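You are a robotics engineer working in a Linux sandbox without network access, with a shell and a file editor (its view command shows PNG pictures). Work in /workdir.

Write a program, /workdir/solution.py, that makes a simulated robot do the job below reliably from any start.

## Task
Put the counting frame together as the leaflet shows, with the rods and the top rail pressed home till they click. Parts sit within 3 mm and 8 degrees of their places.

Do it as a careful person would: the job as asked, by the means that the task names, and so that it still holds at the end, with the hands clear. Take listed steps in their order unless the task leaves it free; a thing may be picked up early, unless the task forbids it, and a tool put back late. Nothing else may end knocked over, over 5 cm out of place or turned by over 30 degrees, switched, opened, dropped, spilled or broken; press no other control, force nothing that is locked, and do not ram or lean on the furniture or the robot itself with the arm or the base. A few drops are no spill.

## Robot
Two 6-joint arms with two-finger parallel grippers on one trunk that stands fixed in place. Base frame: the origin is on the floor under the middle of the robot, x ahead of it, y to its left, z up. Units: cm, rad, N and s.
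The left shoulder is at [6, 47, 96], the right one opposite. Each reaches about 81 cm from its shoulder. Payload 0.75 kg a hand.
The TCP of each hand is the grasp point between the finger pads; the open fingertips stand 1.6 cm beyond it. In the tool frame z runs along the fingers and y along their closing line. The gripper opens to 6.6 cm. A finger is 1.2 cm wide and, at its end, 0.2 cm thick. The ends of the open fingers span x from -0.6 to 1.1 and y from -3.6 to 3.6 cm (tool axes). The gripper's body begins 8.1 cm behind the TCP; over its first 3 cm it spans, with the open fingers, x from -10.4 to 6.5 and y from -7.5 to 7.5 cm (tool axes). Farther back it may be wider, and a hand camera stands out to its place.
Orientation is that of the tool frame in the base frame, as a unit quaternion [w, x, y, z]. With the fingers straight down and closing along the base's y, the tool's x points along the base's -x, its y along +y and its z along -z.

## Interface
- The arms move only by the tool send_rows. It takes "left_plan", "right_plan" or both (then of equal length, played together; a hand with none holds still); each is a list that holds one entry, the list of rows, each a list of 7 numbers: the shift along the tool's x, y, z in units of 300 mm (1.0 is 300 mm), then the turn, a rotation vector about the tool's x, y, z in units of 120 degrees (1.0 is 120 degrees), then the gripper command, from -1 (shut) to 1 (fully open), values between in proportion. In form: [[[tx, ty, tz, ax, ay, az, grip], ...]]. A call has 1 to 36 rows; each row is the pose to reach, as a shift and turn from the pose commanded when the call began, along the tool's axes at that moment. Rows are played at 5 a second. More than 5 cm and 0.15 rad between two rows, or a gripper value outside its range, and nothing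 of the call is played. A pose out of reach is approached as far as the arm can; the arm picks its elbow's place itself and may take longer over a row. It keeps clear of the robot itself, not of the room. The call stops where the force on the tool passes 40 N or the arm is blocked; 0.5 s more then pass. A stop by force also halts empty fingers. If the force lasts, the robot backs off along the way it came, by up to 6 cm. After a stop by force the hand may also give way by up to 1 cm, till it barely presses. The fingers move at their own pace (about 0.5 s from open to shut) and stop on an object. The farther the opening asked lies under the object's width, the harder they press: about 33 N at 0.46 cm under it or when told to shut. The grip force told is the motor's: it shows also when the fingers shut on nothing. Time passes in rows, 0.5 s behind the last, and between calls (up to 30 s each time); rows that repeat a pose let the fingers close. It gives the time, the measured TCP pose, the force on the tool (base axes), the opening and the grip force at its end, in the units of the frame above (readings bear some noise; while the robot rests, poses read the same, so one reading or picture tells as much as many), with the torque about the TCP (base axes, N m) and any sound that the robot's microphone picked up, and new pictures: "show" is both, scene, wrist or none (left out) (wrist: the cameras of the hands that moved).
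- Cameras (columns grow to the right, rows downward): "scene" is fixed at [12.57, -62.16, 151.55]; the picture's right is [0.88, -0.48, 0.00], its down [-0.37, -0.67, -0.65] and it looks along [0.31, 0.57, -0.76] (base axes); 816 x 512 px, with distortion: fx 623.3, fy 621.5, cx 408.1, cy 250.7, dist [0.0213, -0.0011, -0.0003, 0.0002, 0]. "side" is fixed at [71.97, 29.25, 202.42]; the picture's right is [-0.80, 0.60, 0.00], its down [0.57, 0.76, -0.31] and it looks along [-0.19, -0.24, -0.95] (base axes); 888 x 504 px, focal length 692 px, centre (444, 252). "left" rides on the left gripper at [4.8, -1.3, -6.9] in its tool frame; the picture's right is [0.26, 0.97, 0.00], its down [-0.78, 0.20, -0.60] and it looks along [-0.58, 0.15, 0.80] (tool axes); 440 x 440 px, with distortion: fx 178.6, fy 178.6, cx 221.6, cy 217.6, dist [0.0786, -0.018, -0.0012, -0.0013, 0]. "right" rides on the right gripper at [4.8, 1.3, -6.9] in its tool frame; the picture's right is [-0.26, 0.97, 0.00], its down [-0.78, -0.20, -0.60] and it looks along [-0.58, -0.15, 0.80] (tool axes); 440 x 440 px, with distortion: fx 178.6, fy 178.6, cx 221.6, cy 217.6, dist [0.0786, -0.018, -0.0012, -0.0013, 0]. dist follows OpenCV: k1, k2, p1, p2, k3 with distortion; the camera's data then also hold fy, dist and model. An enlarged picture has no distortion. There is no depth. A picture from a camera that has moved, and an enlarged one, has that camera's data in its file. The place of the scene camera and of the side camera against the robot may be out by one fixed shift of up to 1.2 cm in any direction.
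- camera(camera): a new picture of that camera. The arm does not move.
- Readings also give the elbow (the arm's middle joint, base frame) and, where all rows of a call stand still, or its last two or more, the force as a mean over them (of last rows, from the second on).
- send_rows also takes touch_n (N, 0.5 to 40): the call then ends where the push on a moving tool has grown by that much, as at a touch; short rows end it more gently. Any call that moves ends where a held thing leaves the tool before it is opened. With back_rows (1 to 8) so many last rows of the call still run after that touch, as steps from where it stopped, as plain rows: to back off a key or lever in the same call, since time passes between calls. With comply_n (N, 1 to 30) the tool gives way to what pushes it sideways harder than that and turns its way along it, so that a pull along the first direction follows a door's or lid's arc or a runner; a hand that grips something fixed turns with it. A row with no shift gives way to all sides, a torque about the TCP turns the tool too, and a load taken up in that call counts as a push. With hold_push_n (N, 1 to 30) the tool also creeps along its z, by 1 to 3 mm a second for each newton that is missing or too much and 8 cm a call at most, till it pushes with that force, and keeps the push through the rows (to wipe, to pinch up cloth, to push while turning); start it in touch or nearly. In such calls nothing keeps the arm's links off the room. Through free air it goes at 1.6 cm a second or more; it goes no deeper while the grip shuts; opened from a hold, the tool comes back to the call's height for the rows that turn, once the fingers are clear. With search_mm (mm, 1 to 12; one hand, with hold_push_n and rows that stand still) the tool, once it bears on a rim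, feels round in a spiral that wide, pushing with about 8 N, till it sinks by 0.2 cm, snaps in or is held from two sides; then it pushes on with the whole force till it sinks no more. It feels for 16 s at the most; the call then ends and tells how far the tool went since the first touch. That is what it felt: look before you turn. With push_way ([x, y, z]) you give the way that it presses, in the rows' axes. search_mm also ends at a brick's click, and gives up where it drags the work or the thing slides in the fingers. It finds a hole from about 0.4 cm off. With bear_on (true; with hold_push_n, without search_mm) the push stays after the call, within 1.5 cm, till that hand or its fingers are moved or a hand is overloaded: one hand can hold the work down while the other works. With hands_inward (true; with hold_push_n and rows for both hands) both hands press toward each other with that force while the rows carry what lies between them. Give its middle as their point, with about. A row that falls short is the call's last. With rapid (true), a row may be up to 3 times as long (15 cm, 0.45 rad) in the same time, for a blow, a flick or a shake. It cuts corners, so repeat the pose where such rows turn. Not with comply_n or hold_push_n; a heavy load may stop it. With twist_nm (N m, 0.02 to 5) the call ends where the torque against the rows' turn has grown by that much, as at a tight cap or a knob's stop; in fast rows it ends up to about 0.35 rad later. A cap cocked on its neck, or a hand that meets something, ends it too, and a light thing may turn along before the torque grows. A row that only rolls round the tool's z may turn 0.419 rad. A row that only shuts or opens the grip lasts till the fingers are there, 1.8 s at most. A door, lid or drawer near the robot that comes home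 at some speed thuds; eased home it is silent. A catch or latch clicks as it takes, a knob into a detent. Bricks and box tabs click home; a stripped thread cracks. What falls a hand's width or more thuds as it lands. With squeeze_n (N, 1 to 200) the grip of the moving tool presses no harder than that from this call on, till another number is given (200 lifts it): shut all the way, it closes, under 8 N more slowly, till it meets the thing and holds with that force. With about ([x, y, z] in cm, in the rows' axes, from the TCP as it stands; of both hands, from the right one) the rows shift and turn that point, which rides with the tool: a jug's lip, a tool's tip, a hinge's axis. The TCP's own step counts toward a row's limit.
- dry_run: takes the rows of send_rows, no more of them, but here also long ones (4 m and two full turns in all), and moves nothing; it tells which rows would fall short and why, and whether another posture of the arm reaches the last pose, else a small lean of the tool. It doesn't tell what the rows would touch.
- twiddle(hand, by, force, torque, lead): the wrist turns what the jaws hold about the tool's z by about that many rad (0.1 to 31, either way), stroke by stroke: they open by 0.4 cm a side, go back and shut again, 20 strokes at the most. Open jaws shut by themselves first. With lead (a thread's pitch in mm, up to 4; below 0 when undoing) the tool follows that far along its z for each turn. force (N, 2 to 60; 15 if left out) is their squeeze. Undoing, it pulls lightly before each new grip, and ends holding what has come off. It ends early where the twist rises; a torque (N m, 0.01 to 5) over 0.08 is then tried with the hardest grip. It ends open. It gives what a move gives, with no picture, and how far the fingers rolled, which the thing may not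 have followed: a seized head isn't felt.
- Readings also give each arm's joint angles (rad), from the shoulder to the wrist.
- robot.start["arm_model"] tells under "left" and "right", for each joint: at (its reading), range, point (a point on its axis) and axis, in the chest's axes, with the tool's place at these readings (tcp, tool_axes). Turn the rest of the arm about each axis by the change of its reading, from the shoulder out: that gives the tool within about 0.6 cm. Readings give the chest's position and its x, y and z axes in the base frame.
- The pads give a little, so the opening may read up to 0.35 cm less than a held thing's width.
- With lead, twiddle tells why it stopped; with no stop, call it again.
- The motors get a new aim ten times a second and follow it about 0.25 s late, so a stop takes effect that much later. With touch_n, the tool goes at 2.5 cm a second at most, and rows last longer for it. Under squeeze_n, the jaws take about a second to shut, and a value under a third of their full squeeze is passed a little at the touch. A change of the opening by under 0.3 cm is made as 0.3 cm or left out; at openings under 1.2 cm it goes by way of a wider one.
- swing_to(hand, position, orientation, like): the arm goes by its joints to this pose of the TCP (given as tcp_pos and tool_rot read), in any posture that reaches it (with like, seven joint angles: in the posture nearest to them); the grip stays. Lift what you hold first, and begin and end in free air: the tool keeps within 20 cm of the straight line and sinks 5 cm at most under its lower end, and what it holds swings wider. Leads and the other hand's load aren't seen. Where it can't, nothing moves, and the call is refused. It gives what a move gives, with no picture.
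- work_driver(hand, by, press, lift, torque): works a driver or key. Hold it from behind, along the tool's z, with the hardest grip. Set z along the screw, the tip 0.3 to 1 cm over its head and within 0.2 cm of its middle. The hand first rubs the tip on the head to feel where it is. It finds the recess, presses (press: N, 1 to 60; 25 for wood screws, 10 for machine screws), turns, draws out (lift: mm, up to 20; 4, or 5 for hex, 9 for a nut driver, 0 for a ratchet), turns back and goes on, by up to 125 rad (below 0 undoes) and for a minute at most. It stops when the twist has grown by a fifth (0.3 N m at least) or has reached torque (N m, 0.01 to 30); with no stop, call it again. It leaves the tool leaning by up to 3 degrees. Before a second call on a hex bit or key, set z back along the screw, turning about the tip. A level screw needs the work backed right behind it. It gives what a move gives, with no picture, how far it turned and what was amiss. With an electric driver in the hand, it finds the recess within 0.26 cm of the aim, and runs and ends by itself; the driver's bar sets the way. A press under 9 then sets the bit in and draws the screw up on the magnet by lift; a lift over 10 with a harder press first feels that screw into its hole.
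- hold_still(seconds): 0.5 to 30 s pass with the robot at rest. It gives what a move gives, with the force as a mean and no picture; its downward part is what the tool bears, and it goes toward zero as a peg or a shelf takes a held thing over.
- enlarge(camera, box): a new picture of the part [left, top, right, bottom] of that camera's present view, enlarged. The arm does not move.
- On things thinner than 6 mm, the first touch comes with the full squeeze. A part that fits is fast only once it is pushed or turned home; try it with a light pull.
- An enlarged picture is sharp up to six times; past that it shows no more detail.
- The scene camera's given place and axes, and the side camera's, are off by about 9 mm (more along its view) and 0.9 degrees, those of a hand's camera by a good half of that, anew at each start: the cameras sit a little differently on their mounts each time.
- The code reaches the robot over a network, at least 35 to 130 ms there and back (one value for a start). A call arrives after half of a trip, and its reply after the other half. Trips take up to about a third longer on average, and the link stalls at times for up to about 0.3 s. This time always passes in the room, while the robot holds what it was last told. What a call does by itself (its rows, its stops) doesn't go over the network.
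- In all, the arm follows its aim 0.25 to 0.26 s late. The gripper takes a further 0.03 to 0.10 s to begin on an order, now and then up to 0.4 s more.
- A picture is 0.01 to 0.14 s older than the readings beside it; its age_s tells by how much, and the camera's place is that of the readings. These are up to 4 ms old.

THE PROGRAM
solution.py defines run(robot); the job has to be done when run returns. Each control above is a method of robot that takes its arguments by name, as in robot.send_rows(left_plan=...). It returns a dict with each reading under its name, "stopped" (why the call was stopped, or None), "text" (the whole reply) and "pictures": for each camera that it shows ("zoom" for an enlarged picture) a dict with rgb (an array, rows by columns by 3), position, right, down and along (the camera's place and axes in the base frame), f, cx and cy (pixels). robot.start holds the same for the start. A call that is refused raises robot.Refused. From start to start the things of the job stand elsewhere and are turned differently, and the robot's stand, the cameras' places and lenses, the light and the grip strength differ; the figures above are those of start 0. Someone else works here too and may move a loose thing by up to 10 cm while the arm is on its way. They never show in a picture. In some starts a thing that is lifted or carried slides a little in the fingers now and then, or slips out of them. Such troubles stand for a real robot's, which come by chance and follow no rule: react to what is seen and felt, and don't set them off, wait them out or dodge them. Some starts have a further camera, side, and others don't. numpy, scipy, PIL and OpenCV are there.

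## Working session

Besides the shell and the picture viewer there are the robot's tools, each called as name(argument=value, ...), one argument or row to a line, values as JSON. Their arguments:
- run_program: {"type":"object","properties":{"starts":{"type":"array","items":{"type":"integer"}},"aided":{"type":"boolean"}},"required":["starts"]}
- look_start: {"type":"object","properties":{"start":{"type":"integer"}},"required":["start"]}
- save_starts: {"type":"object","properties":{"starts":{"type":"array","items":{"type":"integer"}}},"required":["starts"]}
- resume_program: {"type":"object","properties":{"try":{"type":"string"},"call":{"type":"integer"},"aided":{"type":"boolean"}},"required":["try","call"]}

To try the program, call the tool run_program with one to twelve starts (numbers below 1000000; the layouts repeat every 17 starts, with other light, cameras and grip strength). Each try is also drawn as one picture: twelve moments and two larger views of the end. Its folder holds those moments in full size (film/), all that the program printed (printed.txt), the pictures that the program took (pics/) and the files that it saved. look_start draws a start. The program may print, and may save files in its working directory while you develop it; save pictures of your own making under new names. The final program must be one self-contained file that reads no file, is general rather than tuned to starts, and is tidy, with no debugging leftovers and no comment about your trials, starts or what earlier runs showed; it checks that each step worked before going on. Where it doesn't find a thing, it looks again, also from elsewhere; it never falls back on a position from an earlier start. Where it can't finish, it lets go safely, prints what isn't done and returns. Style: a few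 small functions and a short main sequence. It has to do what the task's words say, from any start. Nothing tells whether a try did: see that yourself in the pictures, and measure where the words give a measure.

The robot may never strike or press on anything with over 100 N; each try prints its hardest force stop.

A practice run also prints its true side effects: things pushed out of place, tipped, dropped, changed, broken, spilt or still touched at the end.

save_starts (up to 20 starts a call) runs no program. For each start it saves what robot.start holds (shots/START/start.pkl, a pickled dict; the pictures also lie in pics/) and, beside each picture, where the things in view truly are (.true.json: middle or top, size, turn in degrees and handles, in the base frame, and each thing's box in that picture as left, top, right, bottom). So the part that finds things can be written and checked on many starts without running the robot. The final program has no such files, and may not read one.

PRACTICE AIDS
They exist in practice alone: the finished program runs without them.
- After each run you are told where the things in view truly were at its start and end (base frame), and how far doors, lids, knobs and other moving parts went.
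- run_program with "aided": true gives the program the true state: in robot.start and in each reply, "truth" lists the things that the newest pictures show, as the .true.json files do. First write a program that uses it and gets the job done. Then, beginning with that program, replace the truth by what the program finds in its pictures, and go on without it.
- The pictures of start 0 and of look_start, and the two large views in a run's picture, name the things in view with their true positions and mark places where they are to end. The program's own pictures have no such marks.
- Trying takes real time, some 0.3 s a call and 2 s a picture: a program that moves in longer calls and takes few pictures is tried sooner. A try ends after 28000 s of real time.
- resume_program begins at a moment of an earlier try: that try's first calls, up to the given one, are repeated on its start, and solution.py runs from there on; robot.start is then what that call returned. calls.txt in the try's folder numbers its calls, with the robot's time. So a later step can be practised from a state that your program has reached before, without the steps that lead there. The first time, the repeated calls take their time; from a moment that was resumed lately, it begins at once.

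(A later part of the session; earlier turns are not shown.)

```bash
cd /workdir/my; cat p1_geo.py p2_vision.py
```

```text
"""Assembles the counting frame: three rods, four layers of beads, the beam, three red beads and the top rail.

The hand cameras find the parts by fitting their edges; the same fit calibrates the arms. Lengths are in cm.
"""
from functools import lru_cache
from itertools import combinations, product

import cv2
import numpy as np
from scipy.optimize import least_squares
from scipy.spatial import ConvexHull
from scipy.spatial.transform import Rotation

UP = np.array([0.0, 0.0, 1.0])


# ---------------------------------------------------------------- geometry

def pose(place=(0, 0, 0), turn=(0, 0, 0)):
    """A 4x4 pose from a place and a rotation vector or matrix."""
    out = np.eye(4)
    out[:3, :3] = cv2.Rodrigues(np.array(turn, float))[0] if np.ndim(turn) == 1 else turn
    out[:3, 3] = place
    return out


def twist(frame):
    """The shift and the rotation vector of a pose."""
    return np.concatenate([frame[:3, 3], cv2.Rodrigues(np.ascontiguousarray(frame[:3, :3]))[0].ravel()])


def apply(frame, points):
    return np.asarray(points, float) @ frame[:3, :3].T + frame[:3, 3]


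def unit(v):
    return v / (norm(v, axis=-1, keepdims=True) + 1e-12)


inverse, norm = np.linalg.inv, np.linalg.norm


class Solid:
    """A convex body: its face planes, and points along its edges with the two faces that meet there."""

    def __init__(self, corners, spacing=0.4):
        self.corners = np.array(corners, float)
        hull = ConvexHull(self.corners)
        self.planes = np.unique(hull.equations.round(5), axis=0)
        self.middle = (self.corners.min(0) + self.corners.max(0)) / 2
        self.radius = norm(self.corners - self.middle, axis=1).max()
        rows = []
        for i, k in np.ndindex(hull.neighbors.shape):
            one, other = hull.equations[[i, hull.neighbors[i, k]], :3]
            if hull.neighbors[i, k] > i and one @ other < 0.9999:
                a, b = self.corners[np.delete(hull.simplices[i], k)]
                count = max(1, round(norm(b - a) / spacing))
                rows += [[a + (b - a) * (s + 0.5) / count, unit(b - a), one, other] for s in range(count)]
        self.edges = np.array(rows)

    def distance(self, points):
        return (points @ self.planes[:, :3].T + self.planes[:, 3]).max(-1)

    def hides(self, eye, points, margin):
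        """Which of the points the body, grown by the margin, hides from the eye."""
        height = self.planes[:, :3] @ eye + self.planes[:, 3] - margin
        rate = (points - eye) @ self.planes[:, :3].T
        cut = -height / np.where(abs(rate) < 1e-9, 1e-9, rate)
        enter = np.where(rate <= -1e-9, cut, 0).max(1)
        leave = np.where(rate > -1e-9, cut, 1).min(1)
        return np.maximum(enter, 0) < np.minimum(leave, 1)


def box(x, y, z, spacing=0.4):
    return Solid(list(product(x, y, z)), spacing)


def ring(count):
    angles = np.arange(count) * 2 * np.pi / count
    return np.c_[np.cos(angles), np.sin(angles), np.zeros(count)]


def lathe(profile, x=0.0, sides=16):
    """A body of revolution about an upright axis, from (radius, height) pairs."""
    return Solid(np.concatenate([ring(sides) * radius + [x, 0, z] for radius, z in profile]))


def rim(x, z, radius, facing=1):
    """Edge points round a hole in a level face."""
    out = ring(14)
    return np.stack([[x, 0, z] + radius * out, np.cross(UP, out), -out, facing * UP + 0 * out], 1)


class Thing:
    """Convex bodies and holes of one colour, with a pose and perhaps a base on which it rides."""

    def __init__(self, name, colour, solids, holes=(), frame=np.eye(4)):
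        self.name, self.colour, self.solids, self.pose = name, colour, list(solids), frame
        self.base, self.built = None, False
        self.holes = np.concatenate([np.zeros((0, 4, 3)), *holes])
        self.edges = np.concatenate([solid.edges for solid in self.solids])

    @property
    def place(self):
        return self.pose[:3, 3]

    @property
    def points(self):
        return apply(self.pose, self.edges[:, 0])

    def distance(self, points):
        """How near the nearest of the points comes; 3 stands for anything farther."""
        points = apply(inverse(self.pose), points)
        near = [(solid, points[norm(points - solid.middle, axis=1) < solid.radius + 3]) for solid in self.solids]
        return min(solid.distance(close).min(initial=3.0) for solid, close in near)

    def outline(self, eye):
        """The edge points that face the eye: place, tangent, way out, and whether the colour changes there."""
        front = np.einsum("nij,nj->ni", self.edges[:, 2:], eye - self.edges[:, 0]) > 0
        border = front[:, 0] != front[:, 1]
        shown = border | front.all(1) & ((self.edges[:, 2] * self.edges[:, 3]).sum(1) < 0.6)
        edges = self.edges[shown]
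        holes = self.holes[(self.holes[:, 3] * unit(eye - self.holes[:, 0])).sum(1) > 0.25]
        return (np.r_[edges[:, 0], holes[:, 0]], np.r_[edges[:, 1], holes[:, 1]],
                np.r_[unit(edges[:, 2] + edges[:, 3]), holes[:, 2]], np.r_[border[shown], [True] * len(holes)] > 0)

    def hides(self, eye, points, margin):
        back = inverse(self.pose)
        eye, points = apply(back, eye), apply(back, points)
        rays = unit(points - eye)
        hidden = np.zeros(len(points), bool)
        for solid in self.solids:
            way = solid.middle - eye
            near = way @ way - (rays @ way) ** 2 < (solid.radius + 0.5) ** 2
            if near.any():
                hidden[near] |= solid.hides(eye, points[near], margin)
        return hidden


# ---------------------------------------------------------------- the parts

PITCH, SPAN, ROD, BEAD = 4.2, 7.8, 16.0, 1.86
SOCKET, BASE, SHOULDER, CROWN, PIN = 1.0, 2.4, 11.55, 15.9, 17.3
BEADS = {"yellow": 11, "green": 1, "red": 3}


def peg(radius, tip, low, high, x=0.0):
    return lathe([(tip, low), (radius, low + 0.42), (radius, high - 0.42), (tip, high)], x)


# Colour, bodies and holes. Beads are centred on their middle, the rest on their underside.
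SHAPES = {
    "stand": ("brown", [box((-10, 10), (-4.2, 4.2), (0.15, BASE))]
              + [box((x - 0.88, x + 0.88), (-1.28, 1.28), (2, SHOULDER)) for x in (-SPAN, SPAN)]
              + [peg(0.495, 0.22, 10.8, PIN, x) for x in (-SPAN, SPAN)], [rim(k * PITCH, BASE, 0.4) for k in (-1, 0, 1)]),
    "holder": ("wood", [box((-6, 6), (-2.4, 2.4), (0.15, 3.07))], []),
    "beam": ("white", [box((-8.7, 8.7), (-1.3, 1.3), (0, 1.2))],
             [rim(x, z, radius, up) for z, up in ((0, -1), (1.2, 1))
              for x, radius in ((-SPAN, 0.51), (-PITCH, 0.43), (0, 0.43), (PITCH, 0.43), (SPAN, 0.51))]),
    "rail": ("brown", [box((-8.7, 8.7), (-1.3, 1.3), (0, 1.8))], []),
    "rod": ("wood", [peg(0.405, 0.18, 0, ROD)], []),
    "bead": (None, [lathe([(0.9, -0.93), (1.805, -0.4), (1.805, 0.4), (0.9, 0.93)], sides=28)],
             [rim(0, up * 0.84, 0.435, up) for up in (-1, 1)])}


def part(name, frame, colour=None):
    return Thing(name, colour or SHAPES[name][0], *SHAPES[name][1:], frame)


# ---------------------------------------------------------------- seeing

# Bounds of log(red / green), log(green / blue) and log brightness, against the table's grey.
COLOURS = {"yellow": ((0.12, 0.40, -0.8), (0.70, 3.0, 1.0)), "red": ((0.55, -0.2, -1.6), (3.0, 0.9, 0.6)),
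           "green": ((-3.0, 0.05, -1.6), (-0.22, 0.9, 0.5)), "wood": ((0.06, 0.24, -0.9), (0.50, 1.1, 1.0)),
           "brown": ((0.11, -0.05, -3.0), (0.85, 0.48, 0.1)), "white": ((-0.08, -0.06, 0.22), (0.08, 0.2, 1.5)),
           "black": ((-0.15, -0.15, -4.0), (0.15, 0.15, -0.6))}


def likeness(rgb, colour, shade=0.0):
    """How well pixels match a colour, from 0 to 1, even where they are so much darker."""
    log = np.log(rgb + 0.03)
    traits = np.stack([log[..., 0] - log[..., 1], log[..., 1] - log[..., 2], log[..., :2].mean(-1)], -1)
    low, high = COLOURS[colour]
    return np.clip(0.5 + np.minimum(traits - low + UP * shade, high - traits) / (0.08, 0.12, 0.2), 0, 1).prod(-1)


def camera_pose(picture):
    axes = np.c_[picture["right"], picture["down"], picture["along"]]
    return pose(picture["position"], Rotation.from_matrix(axes).as_matrix())


class View:
    """A picture of a hand's camera, with the arm's posture."""

    def __init__(self, picture, arm):
        self.arm, self.q = arm, arm.joints(camera_pose(picture) @ inverse(arm.mount), arm.q)
        self.rgb = cv2.GaussianBlur(picture["rgb"].astype(np.float32), (0, 0), 0.7)
        self.focal = np.array([picture["f"], picture.get("fy", picture["f"])])
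        self.centre = np.array([picture["cx"], picture["cy"]]) - 0.5
        self.dist = np.array(picture.get("dist", np.zeros(5)))
        solids = hand_solids(round(arm.width, 1))
        self.tips, self.fingers = Thing("tips", "black", solids[:2]), Thing("fingers", "black", solids[2:4])
        self.update()

    def update(self):
        self.tool = self.tips.pose = self.fingers.pose = self.arm.tool(self.q)
        self.pose = self.tool @ self.arm.mount @ pose(self.arm.errors[6:9], self.arm.errors[9:])
        self.eye, self.back = self.pose[:3, 3], inverse(self.pose)

    def pixels(self, points):
        local = apply(self.back, points)
        flat = np.clip(local[..., :2] / np.maximum(local[..., 2:], 1e-3), -1.5, 1.5)
        k1, k2, p1, p2, k3 = self.dist
        r2 = (flat * flat).sum(-1, keepdims=True)
        grow = 1 + r2 * (k1 + r2 * (k2 + r2 * k3)) + 2 * flat @ [[p2], [p1]]
        return (flat * grow + r2 * [p2, p1]) * self.focal + self.centre

    def shows(self, points, others=(), own=None):
        """Which points lie in the picture, clear of the fingers and of other things."""
        pixels = self.pixels(points)
        seen = ((pixels > 3) & (pixels < np.array(self.rgb.shape[1::-1]) - 4)).all(-1)
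        for other in (self.tips, self.fingers, *others):
            if other is not own and seen.any():
                seen[seen] = ~other.hides(self.eye, points[seen], 0.1)
        return seen

    def colours(self, pixels):
        return cv2.remap(self.rgb, pixels.astype(np.float32), None, cv2.INTER_CUBIC,
                         borderMode=cv2.BORDER_REPLICATE).clip(0) / self.arm.white


class Trace:
    """A thing's outline in a view, and the picture's edges on short lines across it."""

    def __init__(self, view, thing, reach, others):
        self.view, self.thing = view, thing
        points, tangents, outs, border = thing.outline(apply(inverse(thing.pose), view.eye))
        world = apply(thing.pose, points)
        seen = view.shows(world, others, thing)
        if len(thing.solids) > 1 and seen.any():
            seen[seen] = ~thing.hides(view.eye, world[seen] + 0.05 * unit(view.eye - world[seen]), -0.005)
        self.points, self.count = points[seen], seen.sum()
        if not self.count:
            return
        self.pixels = self.project(self.points)
        along = unit(self.project(self.points + 0.05 * tangents[seen]) - self.pixels)
        across = along[:, ::-1] * [1, -1]
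        outward = self.project(self.points + 0.05 * outs[seen]) - self.pixels
        self.across = across * np.sign((across * outward).sum(1))[:, None]
        steps = np.arange(-reach - 2, reach + 2.1, 0.5)
        lines = self.pixels[:, None] + self.across[:, None] * steps[:, None]
        rgb = sum(view.colours(lines + side * along[:, None]) for side in (-1, 0, 1)) / 3
        slope = norm(rgb[:, 4:-2] - rgb[:, 2:-4], axis=2)
        before, here, after = slope[:, :-2], slope[:, 1:-1], slope[:, 2:]
        contrast = here / (0.3 + rgb[:, 4:-4].mean(2))
        inner = likeness(rgb[:, :-8], thing.colour, 1.5 * (thing is view.arm.held))
        outer = likeness(rgb[:, 8:], thing.colour)
        fitting = np.where(border[seen, None], (0.1 + 0.9 * inner) * (1 - 0.7 * outer), 0.1 + 0.4 * inner * outer)
        self.scores = ((here > before) & (here >= after)) * fitting * contrast ** 2 / (contrast ** 2 + 0.01)
        self.offsets = steps[4:-4] + np.clip(0.25 * (after - before) / (2 * here - before - after + 1e-9), -0.3, 0.3)

    def project(self, points):
        return self.view.pixels(apply(self.thing.pose, points))

    def moved(self):
        return ((self.project(self.points) - self.pixels) * self.across).sum(1)

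    def matches(self):
        """How well each outline point lies on an edge, from 0 to 1."""
        return np.where(abs(self.offsets - self.moved()[:, None]) < 1.2, self.scores, 0).max(1)


def fit(pairs, arrange, count, others=(), reaches=(10, 5, 2.5, 2)):
    """Finds the unknowns, in units of their spread, with which arrange lays the things' outlines on the edges."""
    unknowns, traces = np.zeros(count), []
    for reach in reaches:
        arrange(unknowns)
        traces = [Trace(view, thing, reach, others) for view, thing in pairs]
        traces = [trace for trace in traces if trace.count]
        if not traces:
            break
        slopes = []
        for nudge in np.eye(count) * 1e-3:
            arrange(unknowns + nudge)
            slopes.append(np.concatenate([trace.moved() for trace in traces]) * 1e3)
        slopes, step = np.array(slopes), np.zeros(count)
        offsets, scores = (np.concatenate([getattr(t, key) for t in traces]) for key in ("offsets", "scores"))
        for blur in np.geomspace(reach * 0.6, reach * 0.25, 10):
            votes = scores * np.exp(-0.5 * ((offsets - (step @ slopes)[:, None]) / blur) ** 2)
            weighted = slopes / (votes.sum(1) + 0.15) / max(1.0, blur) ** 2
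            step = np.linalg.solve((weighted * votes.sum(1)) @ slopes.T + np.eye(count),
                                   weighted @ (votes * offsets).sum(1) - unknowns)
        unknowns += step
    arrange(unknowns)
    return traces


def locate(group, views, shift, turn, others=(), reaches=(10, 5, 2.5, 2), pivot=None):
    """Fits things as one body, free by so many cm and rad about a pivot's axes; gives how well the first matches."""
    guesses, pivot = [thing.pose for thing in group], group[0].pose if pivot is None else pivot
    spread = np.concatenate([np.broadcast_to(shift, 3), np.broadcast_to(turn, 3)])

    def arrange(unknowns):
        motion = pivot @ pose(*np.split(unknowns * spread, 2)) @ inverse(pivot)
        for thing, guess in zip(group, guesses):
            thing.pose = motion @ guess

    traces = fit(list(product(views, group)), arrange, 6, others, reaches)
    locate.traces = traces
    return np.concatenate([np.zeros(8), *(trace.matches() for trace in traces if trace.thing is group[0])]).mean()
```

```bash
cd /workdir/my; cat p3_arm.py p4_motion.py
```

```text
# ---------------------------------------------------------------- the arms

# Sections through a finger from its tip back: z, then (x, x, y) of its inner and of its outer face.
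FINGER = [(1.6, (-0.18, 0.83, 0.03), (-0.18, 0.83, 0.2)), (-1.9, (-1.46, 2.0, 0.39), (-0.9, 1.38, 2.11)),
          (-5.5, (-2.8, 2.9, 0.75), (-2.0, 2.0, 2.9))]


@lru_cache(None)
def hand_solids(width):
    """The gripper in the tool's axes, opened to a width: the fingers' tips, their roots, then the rest."""
    fingers = [Solid([[x, side * (width / 2 + face[2]), z] for z, *faces in FINGER[k:k + 2] for face in faces for x in face[:2]])
               for k in (0, 1) for side in (-1, 1)]
    blocks = [((-2.4, 2.4), (-width / 2 - 2.7, width / 2 + 2.7), (-7.3, -5.5)), ((-1.8, 1.8), (-7.6, 7.6), (-9.8, -7.3)),
              ((-3.9, 3.1), (-3, 3), (-23, -7.3)), ((-11.4, -3), (-2.4, 2.4), (-13.6, -9.4)), ((3, 6.4), (-2.2, 2.2), (-9, -7.2))]
    return fingers + [box(*block, spacing=0.8) for block in blocks]


JOINTS = [0, 1, 3, 4, 5, 6]


class Kinematics:
    """An arm's chain of joints, with the errors of its six readings and of its camera's mount."""

    def __init__(self, start, side):
        model, chest = start["arm_model"][side], pose(start["chest position"], np.array(start["chest axes"]).T)
        self.side, self.errors, self.white = side, np.zeros(12), np.full(3, 140.0)
        self.zero, self.limits = np.array(model["at"])[JOINTS], np.array(model["range"])[JOINTS]
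        self.pivots = apply(chest, model["point"])[JOINTS]
        self.axes = unit(np.array(model["axis"]) @ chest[:3, :3].T)[JOINTS]
        self.tip = chest @ pose(model["tcp"], Rotation.from_matrix(np.array(model["tool_axes"]).T).as_matrix())
        self.held = None
        self.read(start)
        self.mount = inverse(self.chain(self.q)[0]) @ camera_pose(start["pictures"][side])

    def read(self, reply):
        turn = Rotation.from_quat(np.roll(reply[self.side + "_tool_rot"], -1)).as_matrix()
        self.q = self.joints(pose(reply[self.side + "_tcp_pos"], turn), np.array(reply[self.side + "_joint angles"])[JOINTS])
        self.width, self.force = reply[self.side + "_grip_width"], np.array(reply[self.side + "_wrist_force"])

    def chain(self, q):
        """The tool's pose, and the joints' places and axes, at these angles."""
        frame, pivots, axes = np.eye(4), [], []
        for pivot, axis, angle in zip(self.pivots, self.axes, q - self.zero):
            pivots.append(frame[:3, :3] @ pivot + frame[:3, 3])
            axes.append(frame[:3, :3] @ axis)
            turn = pose(turn=axis * angle)
            turn[:3, 3] = pivot - turn[:3, :3] @ pivot
            frame = frame @ turn
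        return frame @ self.tip, np.array(pivots), np.array(axes)

    def joints(self, target, q):
        """The angles near q that give a pose, or None."""
        for _ in range(40):
            tool, pivots, axes = self.chain(q)
            miss = np.r_[target[:3, 3] - tool[:3, 3], Rotation.from_matrix(target[:3, :3] @ tool[:3, :3].T).as_rotvec() * 20]
            if norm(miss) < 2e-3:
                return q
            slopes = np.c_[np.cross(axes, tool[:3, 3] - pivots), axes * 20]
            step = np.linalg.solve(slopes @ slopes.T + 1e-3 * np.eye(6), slopes @ miss)
            q = q + step * min(1, 0.4 / abs(step).max())
        return None

    def tool(self, q=None):
        """Where the tool truly is at these readings."""
        return self.chain((self.q if q is None else q) + self.errors[:6])[0]


REACH = 58.9
STIFFNESS = np.array([400, 250, 400, 40, 110, 40]) * 100.0


class Arm(Kinematics):
    """Moves an arm so that the tool truly follows a path, in spite of its joints' friction."""

    def __init__(self, robot, side):
        super().__init__(robot.start, side)
        self.robot, self.aim, self.goal, self.heading, self.trim = robot, self.q, self.q, np.ones(6), 0.0
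        self.opening, self.in_hand, self.clicked, self.adrift = 6.6, np.eye(4), False, True

    def lag(self, q, heading):
        """How far the joints trail their command when they move one way or the other."""
        reach = norm((self.chain(q)[1][4] - self.pivots[1])[:2])
        return np.where(heading > 0, [0.003, -0.003, 0.001, 0.004, 0.003, 0.003],
                        [-0.003, -0.012 - 0.0007 * reach, -0.016, -0.004, -0.005, -0.003])

    def solve(self, target, q=None):
        """The readings near q at which the tool truly has this pose, or None."""
        angles = self.joints(target, (self.q if q is None else q) + self.errors[:6])
        return None if angles is None else angles - self.errors[:6]

    def posture(self, target):
        """The readings for a pose with the elbow up and the wrist bent the usual way, or None."""
        if self.stretch(target) > REACH or (q := self.solve(target, self.zero)) is None:
            return None
        if np.sin(q[4]) < 0:
            q = self.solve(target, q * [1, 1, 1, 1, -1, 1] + [0, 0, 0, np.pi, 0, np.pi])
        return None if q is None else (q + np.pi) % (2 * np.pi) - np.pi

    def stretch(self, target):
        """How far the wrist is from the shoulder."""
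        return norm(apply(target, [0, 0, -20]) - self.pivots[1])

    def allows(self, q):
        return q is not None and (abs(q - self.limits.mean(1)) < np.ptp(self.limits, axis=1) / 2 - 0.08).all()

    def fix_aim(self):
        """Commands the present pose outright, since rows only count from the last command."""
        frame = self.chain(self.q + self.lag(self.q, -np.ones(6)) * [0, 1, 1, 0, 0, 0])[0]
        reply = self.robot.swing_to(hand=self.side, position=frame[:3, 3].tolist(), like=np.insert(self.q, 2, 0).tolist(),
                                    orientation=np.roll(Rotation.from_matrix(frame[:3, :3]).as_quat(), 1).tolist())
        self.heading, self.adrift = -np.ones(6), False
        self.arrive(reply, self.joints(frame, self.q), self.q)

    def row_count(self, one, other):
        """How many rows it takes from some angles to others."""
        step = twist(inverse(self.chain(one)[0]) @ self.chain(other)[0])
        return max(norm(step[:3]) / 4.4, norm(step[3:]) / 0.135, abs(other - one).max() / 0.25)

    def swing(self, goal):
        """Moves all joints evenly to these angles; tells whether they got there."""
        if self.adrift:
            self.fix_aim()
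        way, self.trim = np.linspace(self.goal, goal, 11), 0.0
        return self.follow(np.linspace(self.goal, goal, int(12 * max(map(self.row_count, way, way[1:]))) + 2)[1:])

    def arrive(self, reply, aim, goal):
        """Takes in a move's reply; tells whether it ran to its end."""
        self.read(reply)
        self.aim, self.goal = (self.q, self.q) if reply["stopped"] else (aim, goal)
        self.clicked, self.adrift = self.clicked or "snap" in reply.get("heard", ""), self.adrift or bool(reply["stopped"])
        return not reply["stopped"]

    def follow(self, goals):
        """Leads the joints through these angles; where one turns back, its slack is taken up first."""
        aims = [self.aim]
        for last, goal in zip([self.goal, *goals], goals):
            turning = (goal - last) * self.heading < -3e-4
            self.heading = np.where(turning, -self.heading, self.heading)
            lag = self.lag(goal, self.heading) + self.trim
            for aim in [last + lag] * int(turning[1:3].any()) + [goal + lag]:
                aims += list(np.linspace(aims[-1], aim, int(self.row_count(aims[-1], aim)) + 2)[1:])
        return all(self.send(aims[k:k + 36], goals[-1]) for k in range(1, len(aims), 36))

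    def send(self, aims, goal):
        back = inverse(self.chain(self.aim)[0])
        steps = np.array([twist(back @ self.chain(aim)[0]) for aim in aims])
        rows = np.c_[steps[:, :3] / 30, steps[:, 3:] / np.radians(120), np.full(len(steps), self.opening / 3.3 - 1)]
        return self.arrive(self.robot.send_rows(**{self.side + "_plan": [rows.tolist()]}), aims[-1], goal)

    def line(self, target, step):
        """The joints' angles along a straight line to a pose."""
        start, goals = self.tool(self.goal), [self.goal]
        change = twist(inverse(start) @ target)
        for share in np.linspace(0, 1, int(max(norm(change[:3]) / step, norm(change[3:]) / 0.06)) + 2)[1:]:
            goals.append(self.solve(start @ pose(*np.split(change * share, 2)), goals[-1]))
        return goals[1:]

    def slide(self, target, step=1.5):
        return self.follow(self.line(target, step))

    def grip(self, opening):
        self.opening = opening
        self.follow([self.goal] * 2)

    def come_down(self, target, point, within):
        """Comes down on a pose, the same way each time, till a point that rides with the tool is truly in place."""
        for _ in range(5):
            goals = self.line(withdrawn(target, 1, 0), 1.5)
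            goal = self.solve(target, goals[-1])
            start = goals[-1] - 0.008 * np.sign(goal - goals[-1])
            self.follow([*goals, start, start, *np.linspace(start, goal, 5)[1:]])
            miss = apply(self.tool(), point) - apply(target, point)
            note("come_down", miss)  # dev
            if norm(miss[:2]) < within and abs(miss[2]) < 0.15:
                break
            self.trim = self.trim + 0.7 * (goal - self.q)

    def give(self, point):
        """How far the joints give per newton when the tool bears down on a point that rides with it."""
        tool, pivots, axes = self.chain(self.goal)
        return np.cross(axes, apply(tool, point) - pivots) @ -UP / STIFFNESS

    def look(self):
        return View(self.robot.camera(camera=self.side)["pictures"][self.side], self)

    def look_closely(self, view, points):
        """An enlarged view of the part of a view in which these points lie."""
        pixels, size = view.pixels(points), view.rgb.shape[0]
        half = np.clip(np.ptp(pixels, axis=0).max() / 2 + 12, 40, size / 2)
        middle = np.clip((pixels.min(0) + pixels.max(0)) / 2, half, size - half)
        part = np.r_[middle - half, middle + half].astype(int).tolist()
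        return View(self.robot.enlarge(camera=self.side, box=part)["pictures"]["zoom"], self)


def facing(place, azimuth, pitch, roll=0.0):
    """A tool pose: the fingers point down and, by the pitch, towards the azimuth; the camera is under them."""
    turn = Rotation.from_euler("ZYZ", [azimuth, 180 - pitch, roll], degrees=True)
    return pose(place, turn.as_matrix())


def withdrawn(tool, up, back):
    """A tool pose, raised and drawn back against the way that the fingers point."""
    return pose(UP * up - back * unit(tool[:3, 2] * [1, 1, 0])) @ tool


SURVEY = {"right": [((27, -32, 102), 10, -12, 0), ((37, -40, 104), -10, 18, 25), ((35, -16, 102), 25, 3, -30),
                    ((38, -8, 101), 10, 35, 0), ((28, -10, 101), 65, -8, 20), ((40, -18, 100), 70, 28, -15),
                    ((36, -28, 99), -25, 35, -10)],
          "left": [((27, 20, 102), -10, -12, 0), ((37, 26, 104), 10, 18, -25), ((34, 12, 102), -25, 3, 30),
                   ((38, 2, 101), -10, 35, 0), ((27, 7, 101), -65, -5, -20), ((40, 12, 100), -70, 28, 15),
                   ((36, 18, 99), 25, 35, 10)]}
PARK = {"right": ((22, -42, 107), 0, 0), "left": ((22, 42, 107), 0, 0)}
```

```bash
cd /workdir/my; cat p5_find.py p6_bench.py
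```

```text
# ---------------------------------------------------------------- finding things

CELL = 1 / 3
GRID = np.stack(np.meshgrid(np.arange(12, 82, CELL), np.arange(-68, 42, CELL), indexing="ij"), -1)


def overhead(view, height):
    """The picture as seen from above on a level plane, and where it shows that plane well."""
    points = np.dstack([GRID, np.full(GRID.shape[:2], height)])
    seen = unit(view.eye - points)[..., 2] > 0.45
    seen[seen] = view.shows(points[seen])
    return view.colours(view.pixels(points)), seen


def table_grey(views, height):
    """The colour in which a camera shows the table."""
    samples = np.concatenate([rgb[seen] for rgb, seen in (overhead(view, height) for view in views)])
    samples = samples[(np.ptp(samples, axis=1) < 0.17 * samples.max(1)) & (samples.min(1) > 0.4)]
    return np.median(samples, 0) * views[0].arm.white


def smooth(image, inside):
    return cv2.filter2D(image.astype(np.float32), -1, inside / inside.sum(), borderType=cv2.BORDER_CONSTANT)


def peaks(score, least, apart):
    """The cells of the local maxima of a score, best first."""
    cells = np.argwhere((score > least) & (score >= cv2.dilate(score, np.ones((apart, apart)))))
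    return sorted(map(tuple, cells), key=lambda cell: -score[cell])


def spot_beads(view, table):
    """The beads that lie on the table in a view."""
    rgb, seen = overhead(view, table + 1.1)
    radius = norm(np.mgrid[-10:11, -10:11] * CELL, axis=0)
    found = []
    for colour in BEADS:
        like = likeness(rgb, colour) * seen
        score = smooth(like, (radius > 0.5) & (radius < 1.6)) - smooth(like, (radius > 2.5) & (radius < 3.2))
        for cell in peaks(score, 0.4, 9):
            bead = part("bead", pose([*GRID[cell], table + BEAD / 2]), colour)
            match = locate([bead], [view], (0.5, 0.5, 0.2), 0, reaches=(4, 2, 2))
            if match > 0.22 and all(norm(bead.place - other.place) > 2 for other in found):
                found.append(bead)
    return found


def pair_up(places, colours, owners, gate):
    """Pairs of sightings in two views that are the same bead: those that agree on the shift between the views."""
    pairs = []
    for one, other in combinations(np.unique(owners), 2):
        near = np.array([(i, j) for i in np.flatnonzero(owners == one) for j in np.flatnonzero(owners == other)
                         if colours[i] == colours[j] and norm(places[i] - places[j]) < gate], int).reshape(-1, 2)
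        shifts = places[near[:, 0]] - places[near[:, 1]]
        agree = norm(shifts[:, None] - shifts, axis=2) < 1.3
        if len(near) > 2 and agree.sum(1).max() > 2:
            pairs += list(near[agree[agree.sum(1).argmax()]])
    return np.array(pairs)


ERROR_SPREAD = np.array([0.01, 0.01, 0.01, 0.035, 0.035, 0.035, 0.4, 0.4, 0.4, 0.008, 0.008, 0.008])


def set_errors(views, errors):
    """Gives the two arms these errors, in units of their spread."""
    for view in views:
        view.arm.errors = errors[:12] * ERROR_SPREAD if view.arm.side == "left" else errors[12:24] * ERROR_SPREAD
        view.update()


def calibrate_on_beads(views, table):
    """Sets the arms' errors so that all views agree on where the beads lie; gives the table's height."""
    sightings = [(k, bead) for k, view in enumerate(views) for bead in spot_beads(view, table)]
    owners, colours = np.array([k for k, _ in sightings]), [bead.colour for _, bead in sightings]
    rays = np.array([apply(views[k].back, bead.place) for k, bead in sightings])

    def places(unknowns):
        set_errors(views, unknowns)
        frames = np.array([view.pose for view in views])[owners]
        eyes, ways = frames[:, :3, 3], np.einsum("nij,nj->ni", frames[:, :3, :3], rays)
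        return eyes + ways * (table + 2 * unknowns[24] + BEAD / 2 - eyes[:, 2:]) / ways[:, 2:]

    def misses(unknowns, pairs):
        return np.r_[np.diff(places(unknowns)[pairs], axis=1).ravel() / 0.3, unknowns * 0.3]

    unknowns = np.zeros(25)
    for gate in (8, 3, 1):
        pairs = pair_up(places(unknowns), colours, owners, gate)
        unknowns = least_squares(misses, unknowns, args=(pairs,), loss="cauchy" if gate < 8 else "soft_l1", max_nfev=25).x
    places(unknowns)
    return table + 2 * unknowns[24]


def find_beads(views, table):
    """The beads on which the views agree, the surest first."""
    sightings = [bead for view in views for bead in spot_beads(view, table)]
    groups = [[other for other in sightings if other.colour == bead.colour and norm(other.place - bead.place) < 0.8]
              for bead in sightings]
    found = []
    for group in sorted(groups, key=len, reverse=True):
        bead = part("bead", pose([*np.mean([b.place[:2] for b in group], 0), table + BEAD / 2]), group[0].colour)
        if len(group) >= min(2, len(views)) and all(norm(bead.place - other.place) > 3 for other in found):
            found.append(bead)
    return found


def find_block(name, views, table, others=()):
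    """The block of this kind whose colour and edges fit the views best, with its match."""
    colour, solids, _ = SHAPES[name]
    length, width, height = solids[0].corners.max(0)
    layers = [overhead(view, table + height) for view in views]
    like = sum(likeness(rgb, colour) * seen for rgb, seen in layers) / (sum(seen for _, seen in layers) + 0.1)
    size = int((norm([length, width]) + 2) / CELL)
    x, y = np.mgrid[-size:size + 1, -size:size + 1] * CELL
    angles, scores = np.radians(np.arange(0, 180, 4)), []
    for angle in angles:
        out = np.maximum(abs(x * np.cos(angle) + y * np.sin(angle)) - length, abs(y * np.cos(angle) - x * np.sin(angle)) - width)
        scores.append(smooth(like, out < 0) - smooth(like, (out > 0.3) & (out < 1.6)))
    scores, tries = np.array(scores), []
    for cell in peaks(scores.max(0), 0.1, 13)[:5]:
        block = part(name, pose([*GRID[cell], table], UP * angles[scores[:, cell[0], cell[1]].argmax()]))
        if all(thing.distance(block.points) > -0.5 for thing in others):
            tries.append((locate([block], views, (1, 1, 0), (0, 0, 0.06), others, (12, 6, 3, 2)), block))
    return max(tries, key=lambda pair: pair[0], default=(0, None))


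def refine(views, things, table):
    """Fits the arms' errors, the table's height and the things that stand on it together; gives that height."""
    arms = {view.arm.side: view.arm for view in views}
    errors = np.concatenate([arms[side].errors / ERROR_SPREAD for side in ("left", "right")])
    guesses = [thing.pose for thing in things]

    def arrange(unknowns):
        set_errors(views, errors + unknowns[:24])
        for thing, guess, (x, y, turn) in zip(things, guesses, unknowns[25:].reshape(-1, 3)):
            thing.pose = guess @ pose([x, y, unknowns[24]], UP * 0.03 * turn * (thing.name != "bead"))

    pairs = [(view, thing) for view in views for thing in (view.tips, *things)]
    fit(pairs, arrange, 25 + 3 * len(things), things, (6, 3, 2))
    return table + things[0].place[2] - guesses[0][2, 3]


def grey_round(beads, views):
    """The colour in which a camera shows the table round the beads."""
    points = np.concatenate([bead.place + ring(12) * 3.2 - UP * 0.8 for bead in beads])
    samples = np.concatenate([view.colours(view.pixels(points)[None])[0, view.shows(points)] for view in views])
    return np.median(samples[np.ptp(samples, axis=1) < 0.2 * samples.max(1)], 0) * views[0].arm.white


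def bare_table(views, table):
    """The cells in which some view shows plain table."""
    bare = np.zeros(GRID.shape[:2], bool)
    for view in views:
        rgb, seen = overhead(view, table + 0.15)
        red, green, blue = cv2.split(np.log(cv2.GaussianBlur(rgb, (0, 0), 0.8) + 0.03))
        rough = cv2.morphologyEx(green, cv2.MORPH_GRADIENT, np.ones((3, 3)))
        bare |= seen & (abs(red - green) < 0.033) & (abs(green - blue) < 0.05) & (green > -0.9) & (rough < 0.15)
    return bare


def depth_in(cells):
    return cv2.distanceTransform(cells.astype(np.uint8), cv2.DIST_L2, 5) * CELL


def footprints(things):
    cells = np.zeros(GRID.shape[:2], np.uint8)
    for thing in things:
        corners = np.round((thing.points[:, :2] - GRID[0, 0]) / CELL).astype(np.int32)
        cv2.fillConvexPoly(cells, cv2.convexHull(corners[:, ::-1].copy()), 1)
    return cells > 0


def largest(cells):
    _, labels, stats, _ = cv2.connectedComponentsWithStats(cells.astype(np.uint8))
    return labels == 1 + stats[1:, cv2.CC_STAT_AREA].argmax()


class Scenery:
    """Whatever else hides the table, taken to be tall unless it is small."""

    def __init__(self, views, table, things):
        bare = (depth_in(bare_table(views, table)) > 0.4) & (GRID[..., 0] > min(thing.place[0] for thing in things))
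        free = largest(depth_in(~bare & (depth_in(~footprints(things)) > 1.5)) < 1.1)
        top = cv2.convexHull(np.argwhere(free & bare)[:, ::-1].astype(np.int32))
        top = cv2.fillConvexPoly(np.zeros(bare.shape, np.uint8), top, 1)
        self.room = depth_in(free & (top > 0)) - 1
        blocked = (depth_in(np.maximum.accumulate(top)) > 2.5) & ~free
        _, labels, stats, _ = cv2.connectedComponentsWithStats(blocked.astype(np.uint8))
        tall = blocked & (stats[labels, cv2.CC_STAT_AREA] * CELL ** 2 > 30)
        self.layers = [(depth_in(~blocked), np.full(bare.shape, table + 2.5)), (depth_in(~tall), table + 14.5 + 1.2 * depth_in(tall))]

    def distance(self, points):
        cells = tuple(np.clip(np.round((points[:, :2] - GRID[0, 0]) / CELL).astype(int), 0, np.array(self.room.shape) - 1).T)
        return min(np.maximum(beside[cells] - 0.6, points[:, 2] - top[cells]).min() for beside, top in self.layers)


# ---------------------------------------------------------------- the bench

class Stuck(Exception):
    """The job can't go on."""


FOREARM = [box((-2.6, 2.6), (-3, 3), (-20, 0), 1.5)]
TRUNK = box((-30, 19.5), (-62, 62), (70, 85), 50)
STOPS = [(0, 0), (6, 0), (1, 8), (13, 0), (8, 8), (20, 3), (16, 14)]


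class Bench:
    """What stands on the table, and moves that keep clear of it."""

    def __init__(self, robot):
        self.arms = [Arm(robot, side) for side in ("right", "left")]
        self.table, self.things, self.scenery, self.active = 73.0, [], None, None

    def named(self, name):
        return next(thing for thing in self.things if thing.name == name)

    def loose(self, name, colour=None):
        return [thing for thing in self.things if thing.name == name and not thing.built and colour in (None, thing.colour)]

    def group(self, base):
        return [base] + [thing for thing in self.things if thing.base is base]

    def clearance(self, arm, q, width, load=None, ignore=None):
        """How far the hand, the forearm and a load (a thing and its pose in the tool's axes) keep from all else."""
        tool, pivots, axes = arm.chain(q + arm.errors[:6])
        ahead = unit(pivots[4] - pivots[3])
        movers = [Thing("hand", None, hand_solids(round(width, 1)), frame=tool),
                  Thing("forearm", None, FOREARM, frame=pose(pivots[4], np.c_[np.cross(axes[4], ahead), axes[4], ahead]))]
        if load:
            movers.append(Thing("load", None, load[0].solids, frame=tool @ load[1]))
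        points = np.concatenate([mover.points for mover in movers])
        least = min(3.0, points[:, 2].min() - self.table + 0.9, TRUNK.distance(points).min(),
                    self.scenery.distance(points) if self.scenery else 3.0)
        for thing in self.things:
            if thing is not ignore and thing is not arm.held and (gap := thing.distance(points)) < 3:
                least = min(least, gap, *(mover.distance(thing.points) for mover in movers))
        return least

    def swing_room(self, arm, start, end):
        """The least clearance along a swing, with credit near its ends, where the hand is meant to be close."""
        load = arm.held and (arm.held, arm.in_hand)
        first, last = (q + arm.lag(q, end - start) * share for q, share in ((start, 0), (end, 1)))
        count = int(abs(end - start) @ [50, 50, 35, 8, 20, 8] / 3) + 2
        least = 3.0
        for share in np.linspace(0, 1, count)[1:]:
            aim = first + (last - first) * share
            q = np.clip(start, aim - arm.lag(aim, np.ones(6)), aim - arm.lag(aim, -np.ones(6)))
            least = min(least, self.clearance(arm, q, arm.width, load) + max(0, 1 - min(share, 1 - share) * count / 3))
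            if least < 0:
                break
        return least

    def travel(self, arm, goal):
        """Swings an arm to these angles by the shortest clear way; the other arm waits aside."""
        if self.active is not arm:
            self.park()
        self.active = arm
        stops = [[arm.solve(tool, q) for tool in (withdrawn(arm.tool(q), *stop) for stop in STOPS) if arm.stretch(tool) < REACH + 0.5]
                 for q in (arm.q, goal)]
        stops = [[q for q in options if arm.allows(q)] for options in stops]
        room = lru_cache(None)(lambda one, other: self.swing_room(arm, np.array(one), np.array(other)))
        best = 0.3, None
        for i, j in sorted(product(range(len(stops[0])), range(len(stops[1]))), key=lambda pair: sum(pair) + 2 * all(pair)):
            route = [arm.q, *[stops[0][i]] * (i > 0), *[stops[1][j]] * (j > 0), goal]
            least = min(room(tuple(one), tuple(other)) for one, other in zip(route, route[1:]))
            if least > best[0]:
                best = least, route
            if least > 1.6:
                break
        if best[1] is None:
            raise Stuck("the %s arm has no clear way" % arm.side)
        for q in best[1][1:]:
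            if not arm.swing(q):
                raise Stuck("the %s arm met something" % arm.side)

    def park(self):
        if self.active:
            self.travel(self.active, self.active.posture(facing(*PARK[self.active.side])))
        self.active = None

    def look_round(self, arm):
        views = []
        for spot in SURVEY[arm.side]:
            self.travel(arm, arm.posture(facing(*spot)))
            views.append(arm.look())
        return views

    def survey(self):
        """Calibrates both arms, and finds the parts and the scenery."""
        self.active = self.arms[0]
        views = {arm: self.look_round(arm) for arm in self.arms[::-1]}
        every = sum(views.values(), [])
        for arm in self.arms:
            arm.white = table_grey(views[arm], self.table)
        self.table = calibrate_on_beads(every, self.table)
        beads = find_beads(every, self.table)
        for arm in self.arms:
            arm.white = grey_round(beads, views[arm])
        for name in ("stand", "holder", "beam", "rail"):
            match, block = find_block(name, every, self.table, self.things)
            if match < 0.2:
                raise Stuck("the %s can't be found" % name)
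            self.things.append(block)
        beads = sorted(((locate([bead], every, (0.3, 0.3, 0), 0, self.things, (3, 2)), bead) for bead in beads), key=lambda pair: -pair[0])
        for colour, count in BEADS.items():
            self.things += [bead for match, bead in beads if bead.colour == colour and match > 0.25][:count]
        self.table = refine(every, self.things, self.table)
        holder = self.named("holder")
        for k in (-1, 0, 1):
            mouth = holder.pose @ pose([k * 4.25, 0, 2])
            rod = part("rod", mouth @ pose(UP * (14.63 - ROD)))
            if locate([rod], every, (0.1, 0.1, 0.1), (0.04, 0.04, 0), self.things, (6, 3, 2), mouth) > 0.15:
                rod.base = holder
                self.things.append(rod)
        self.scenery = Scenery(every, self.table, self.things)
```

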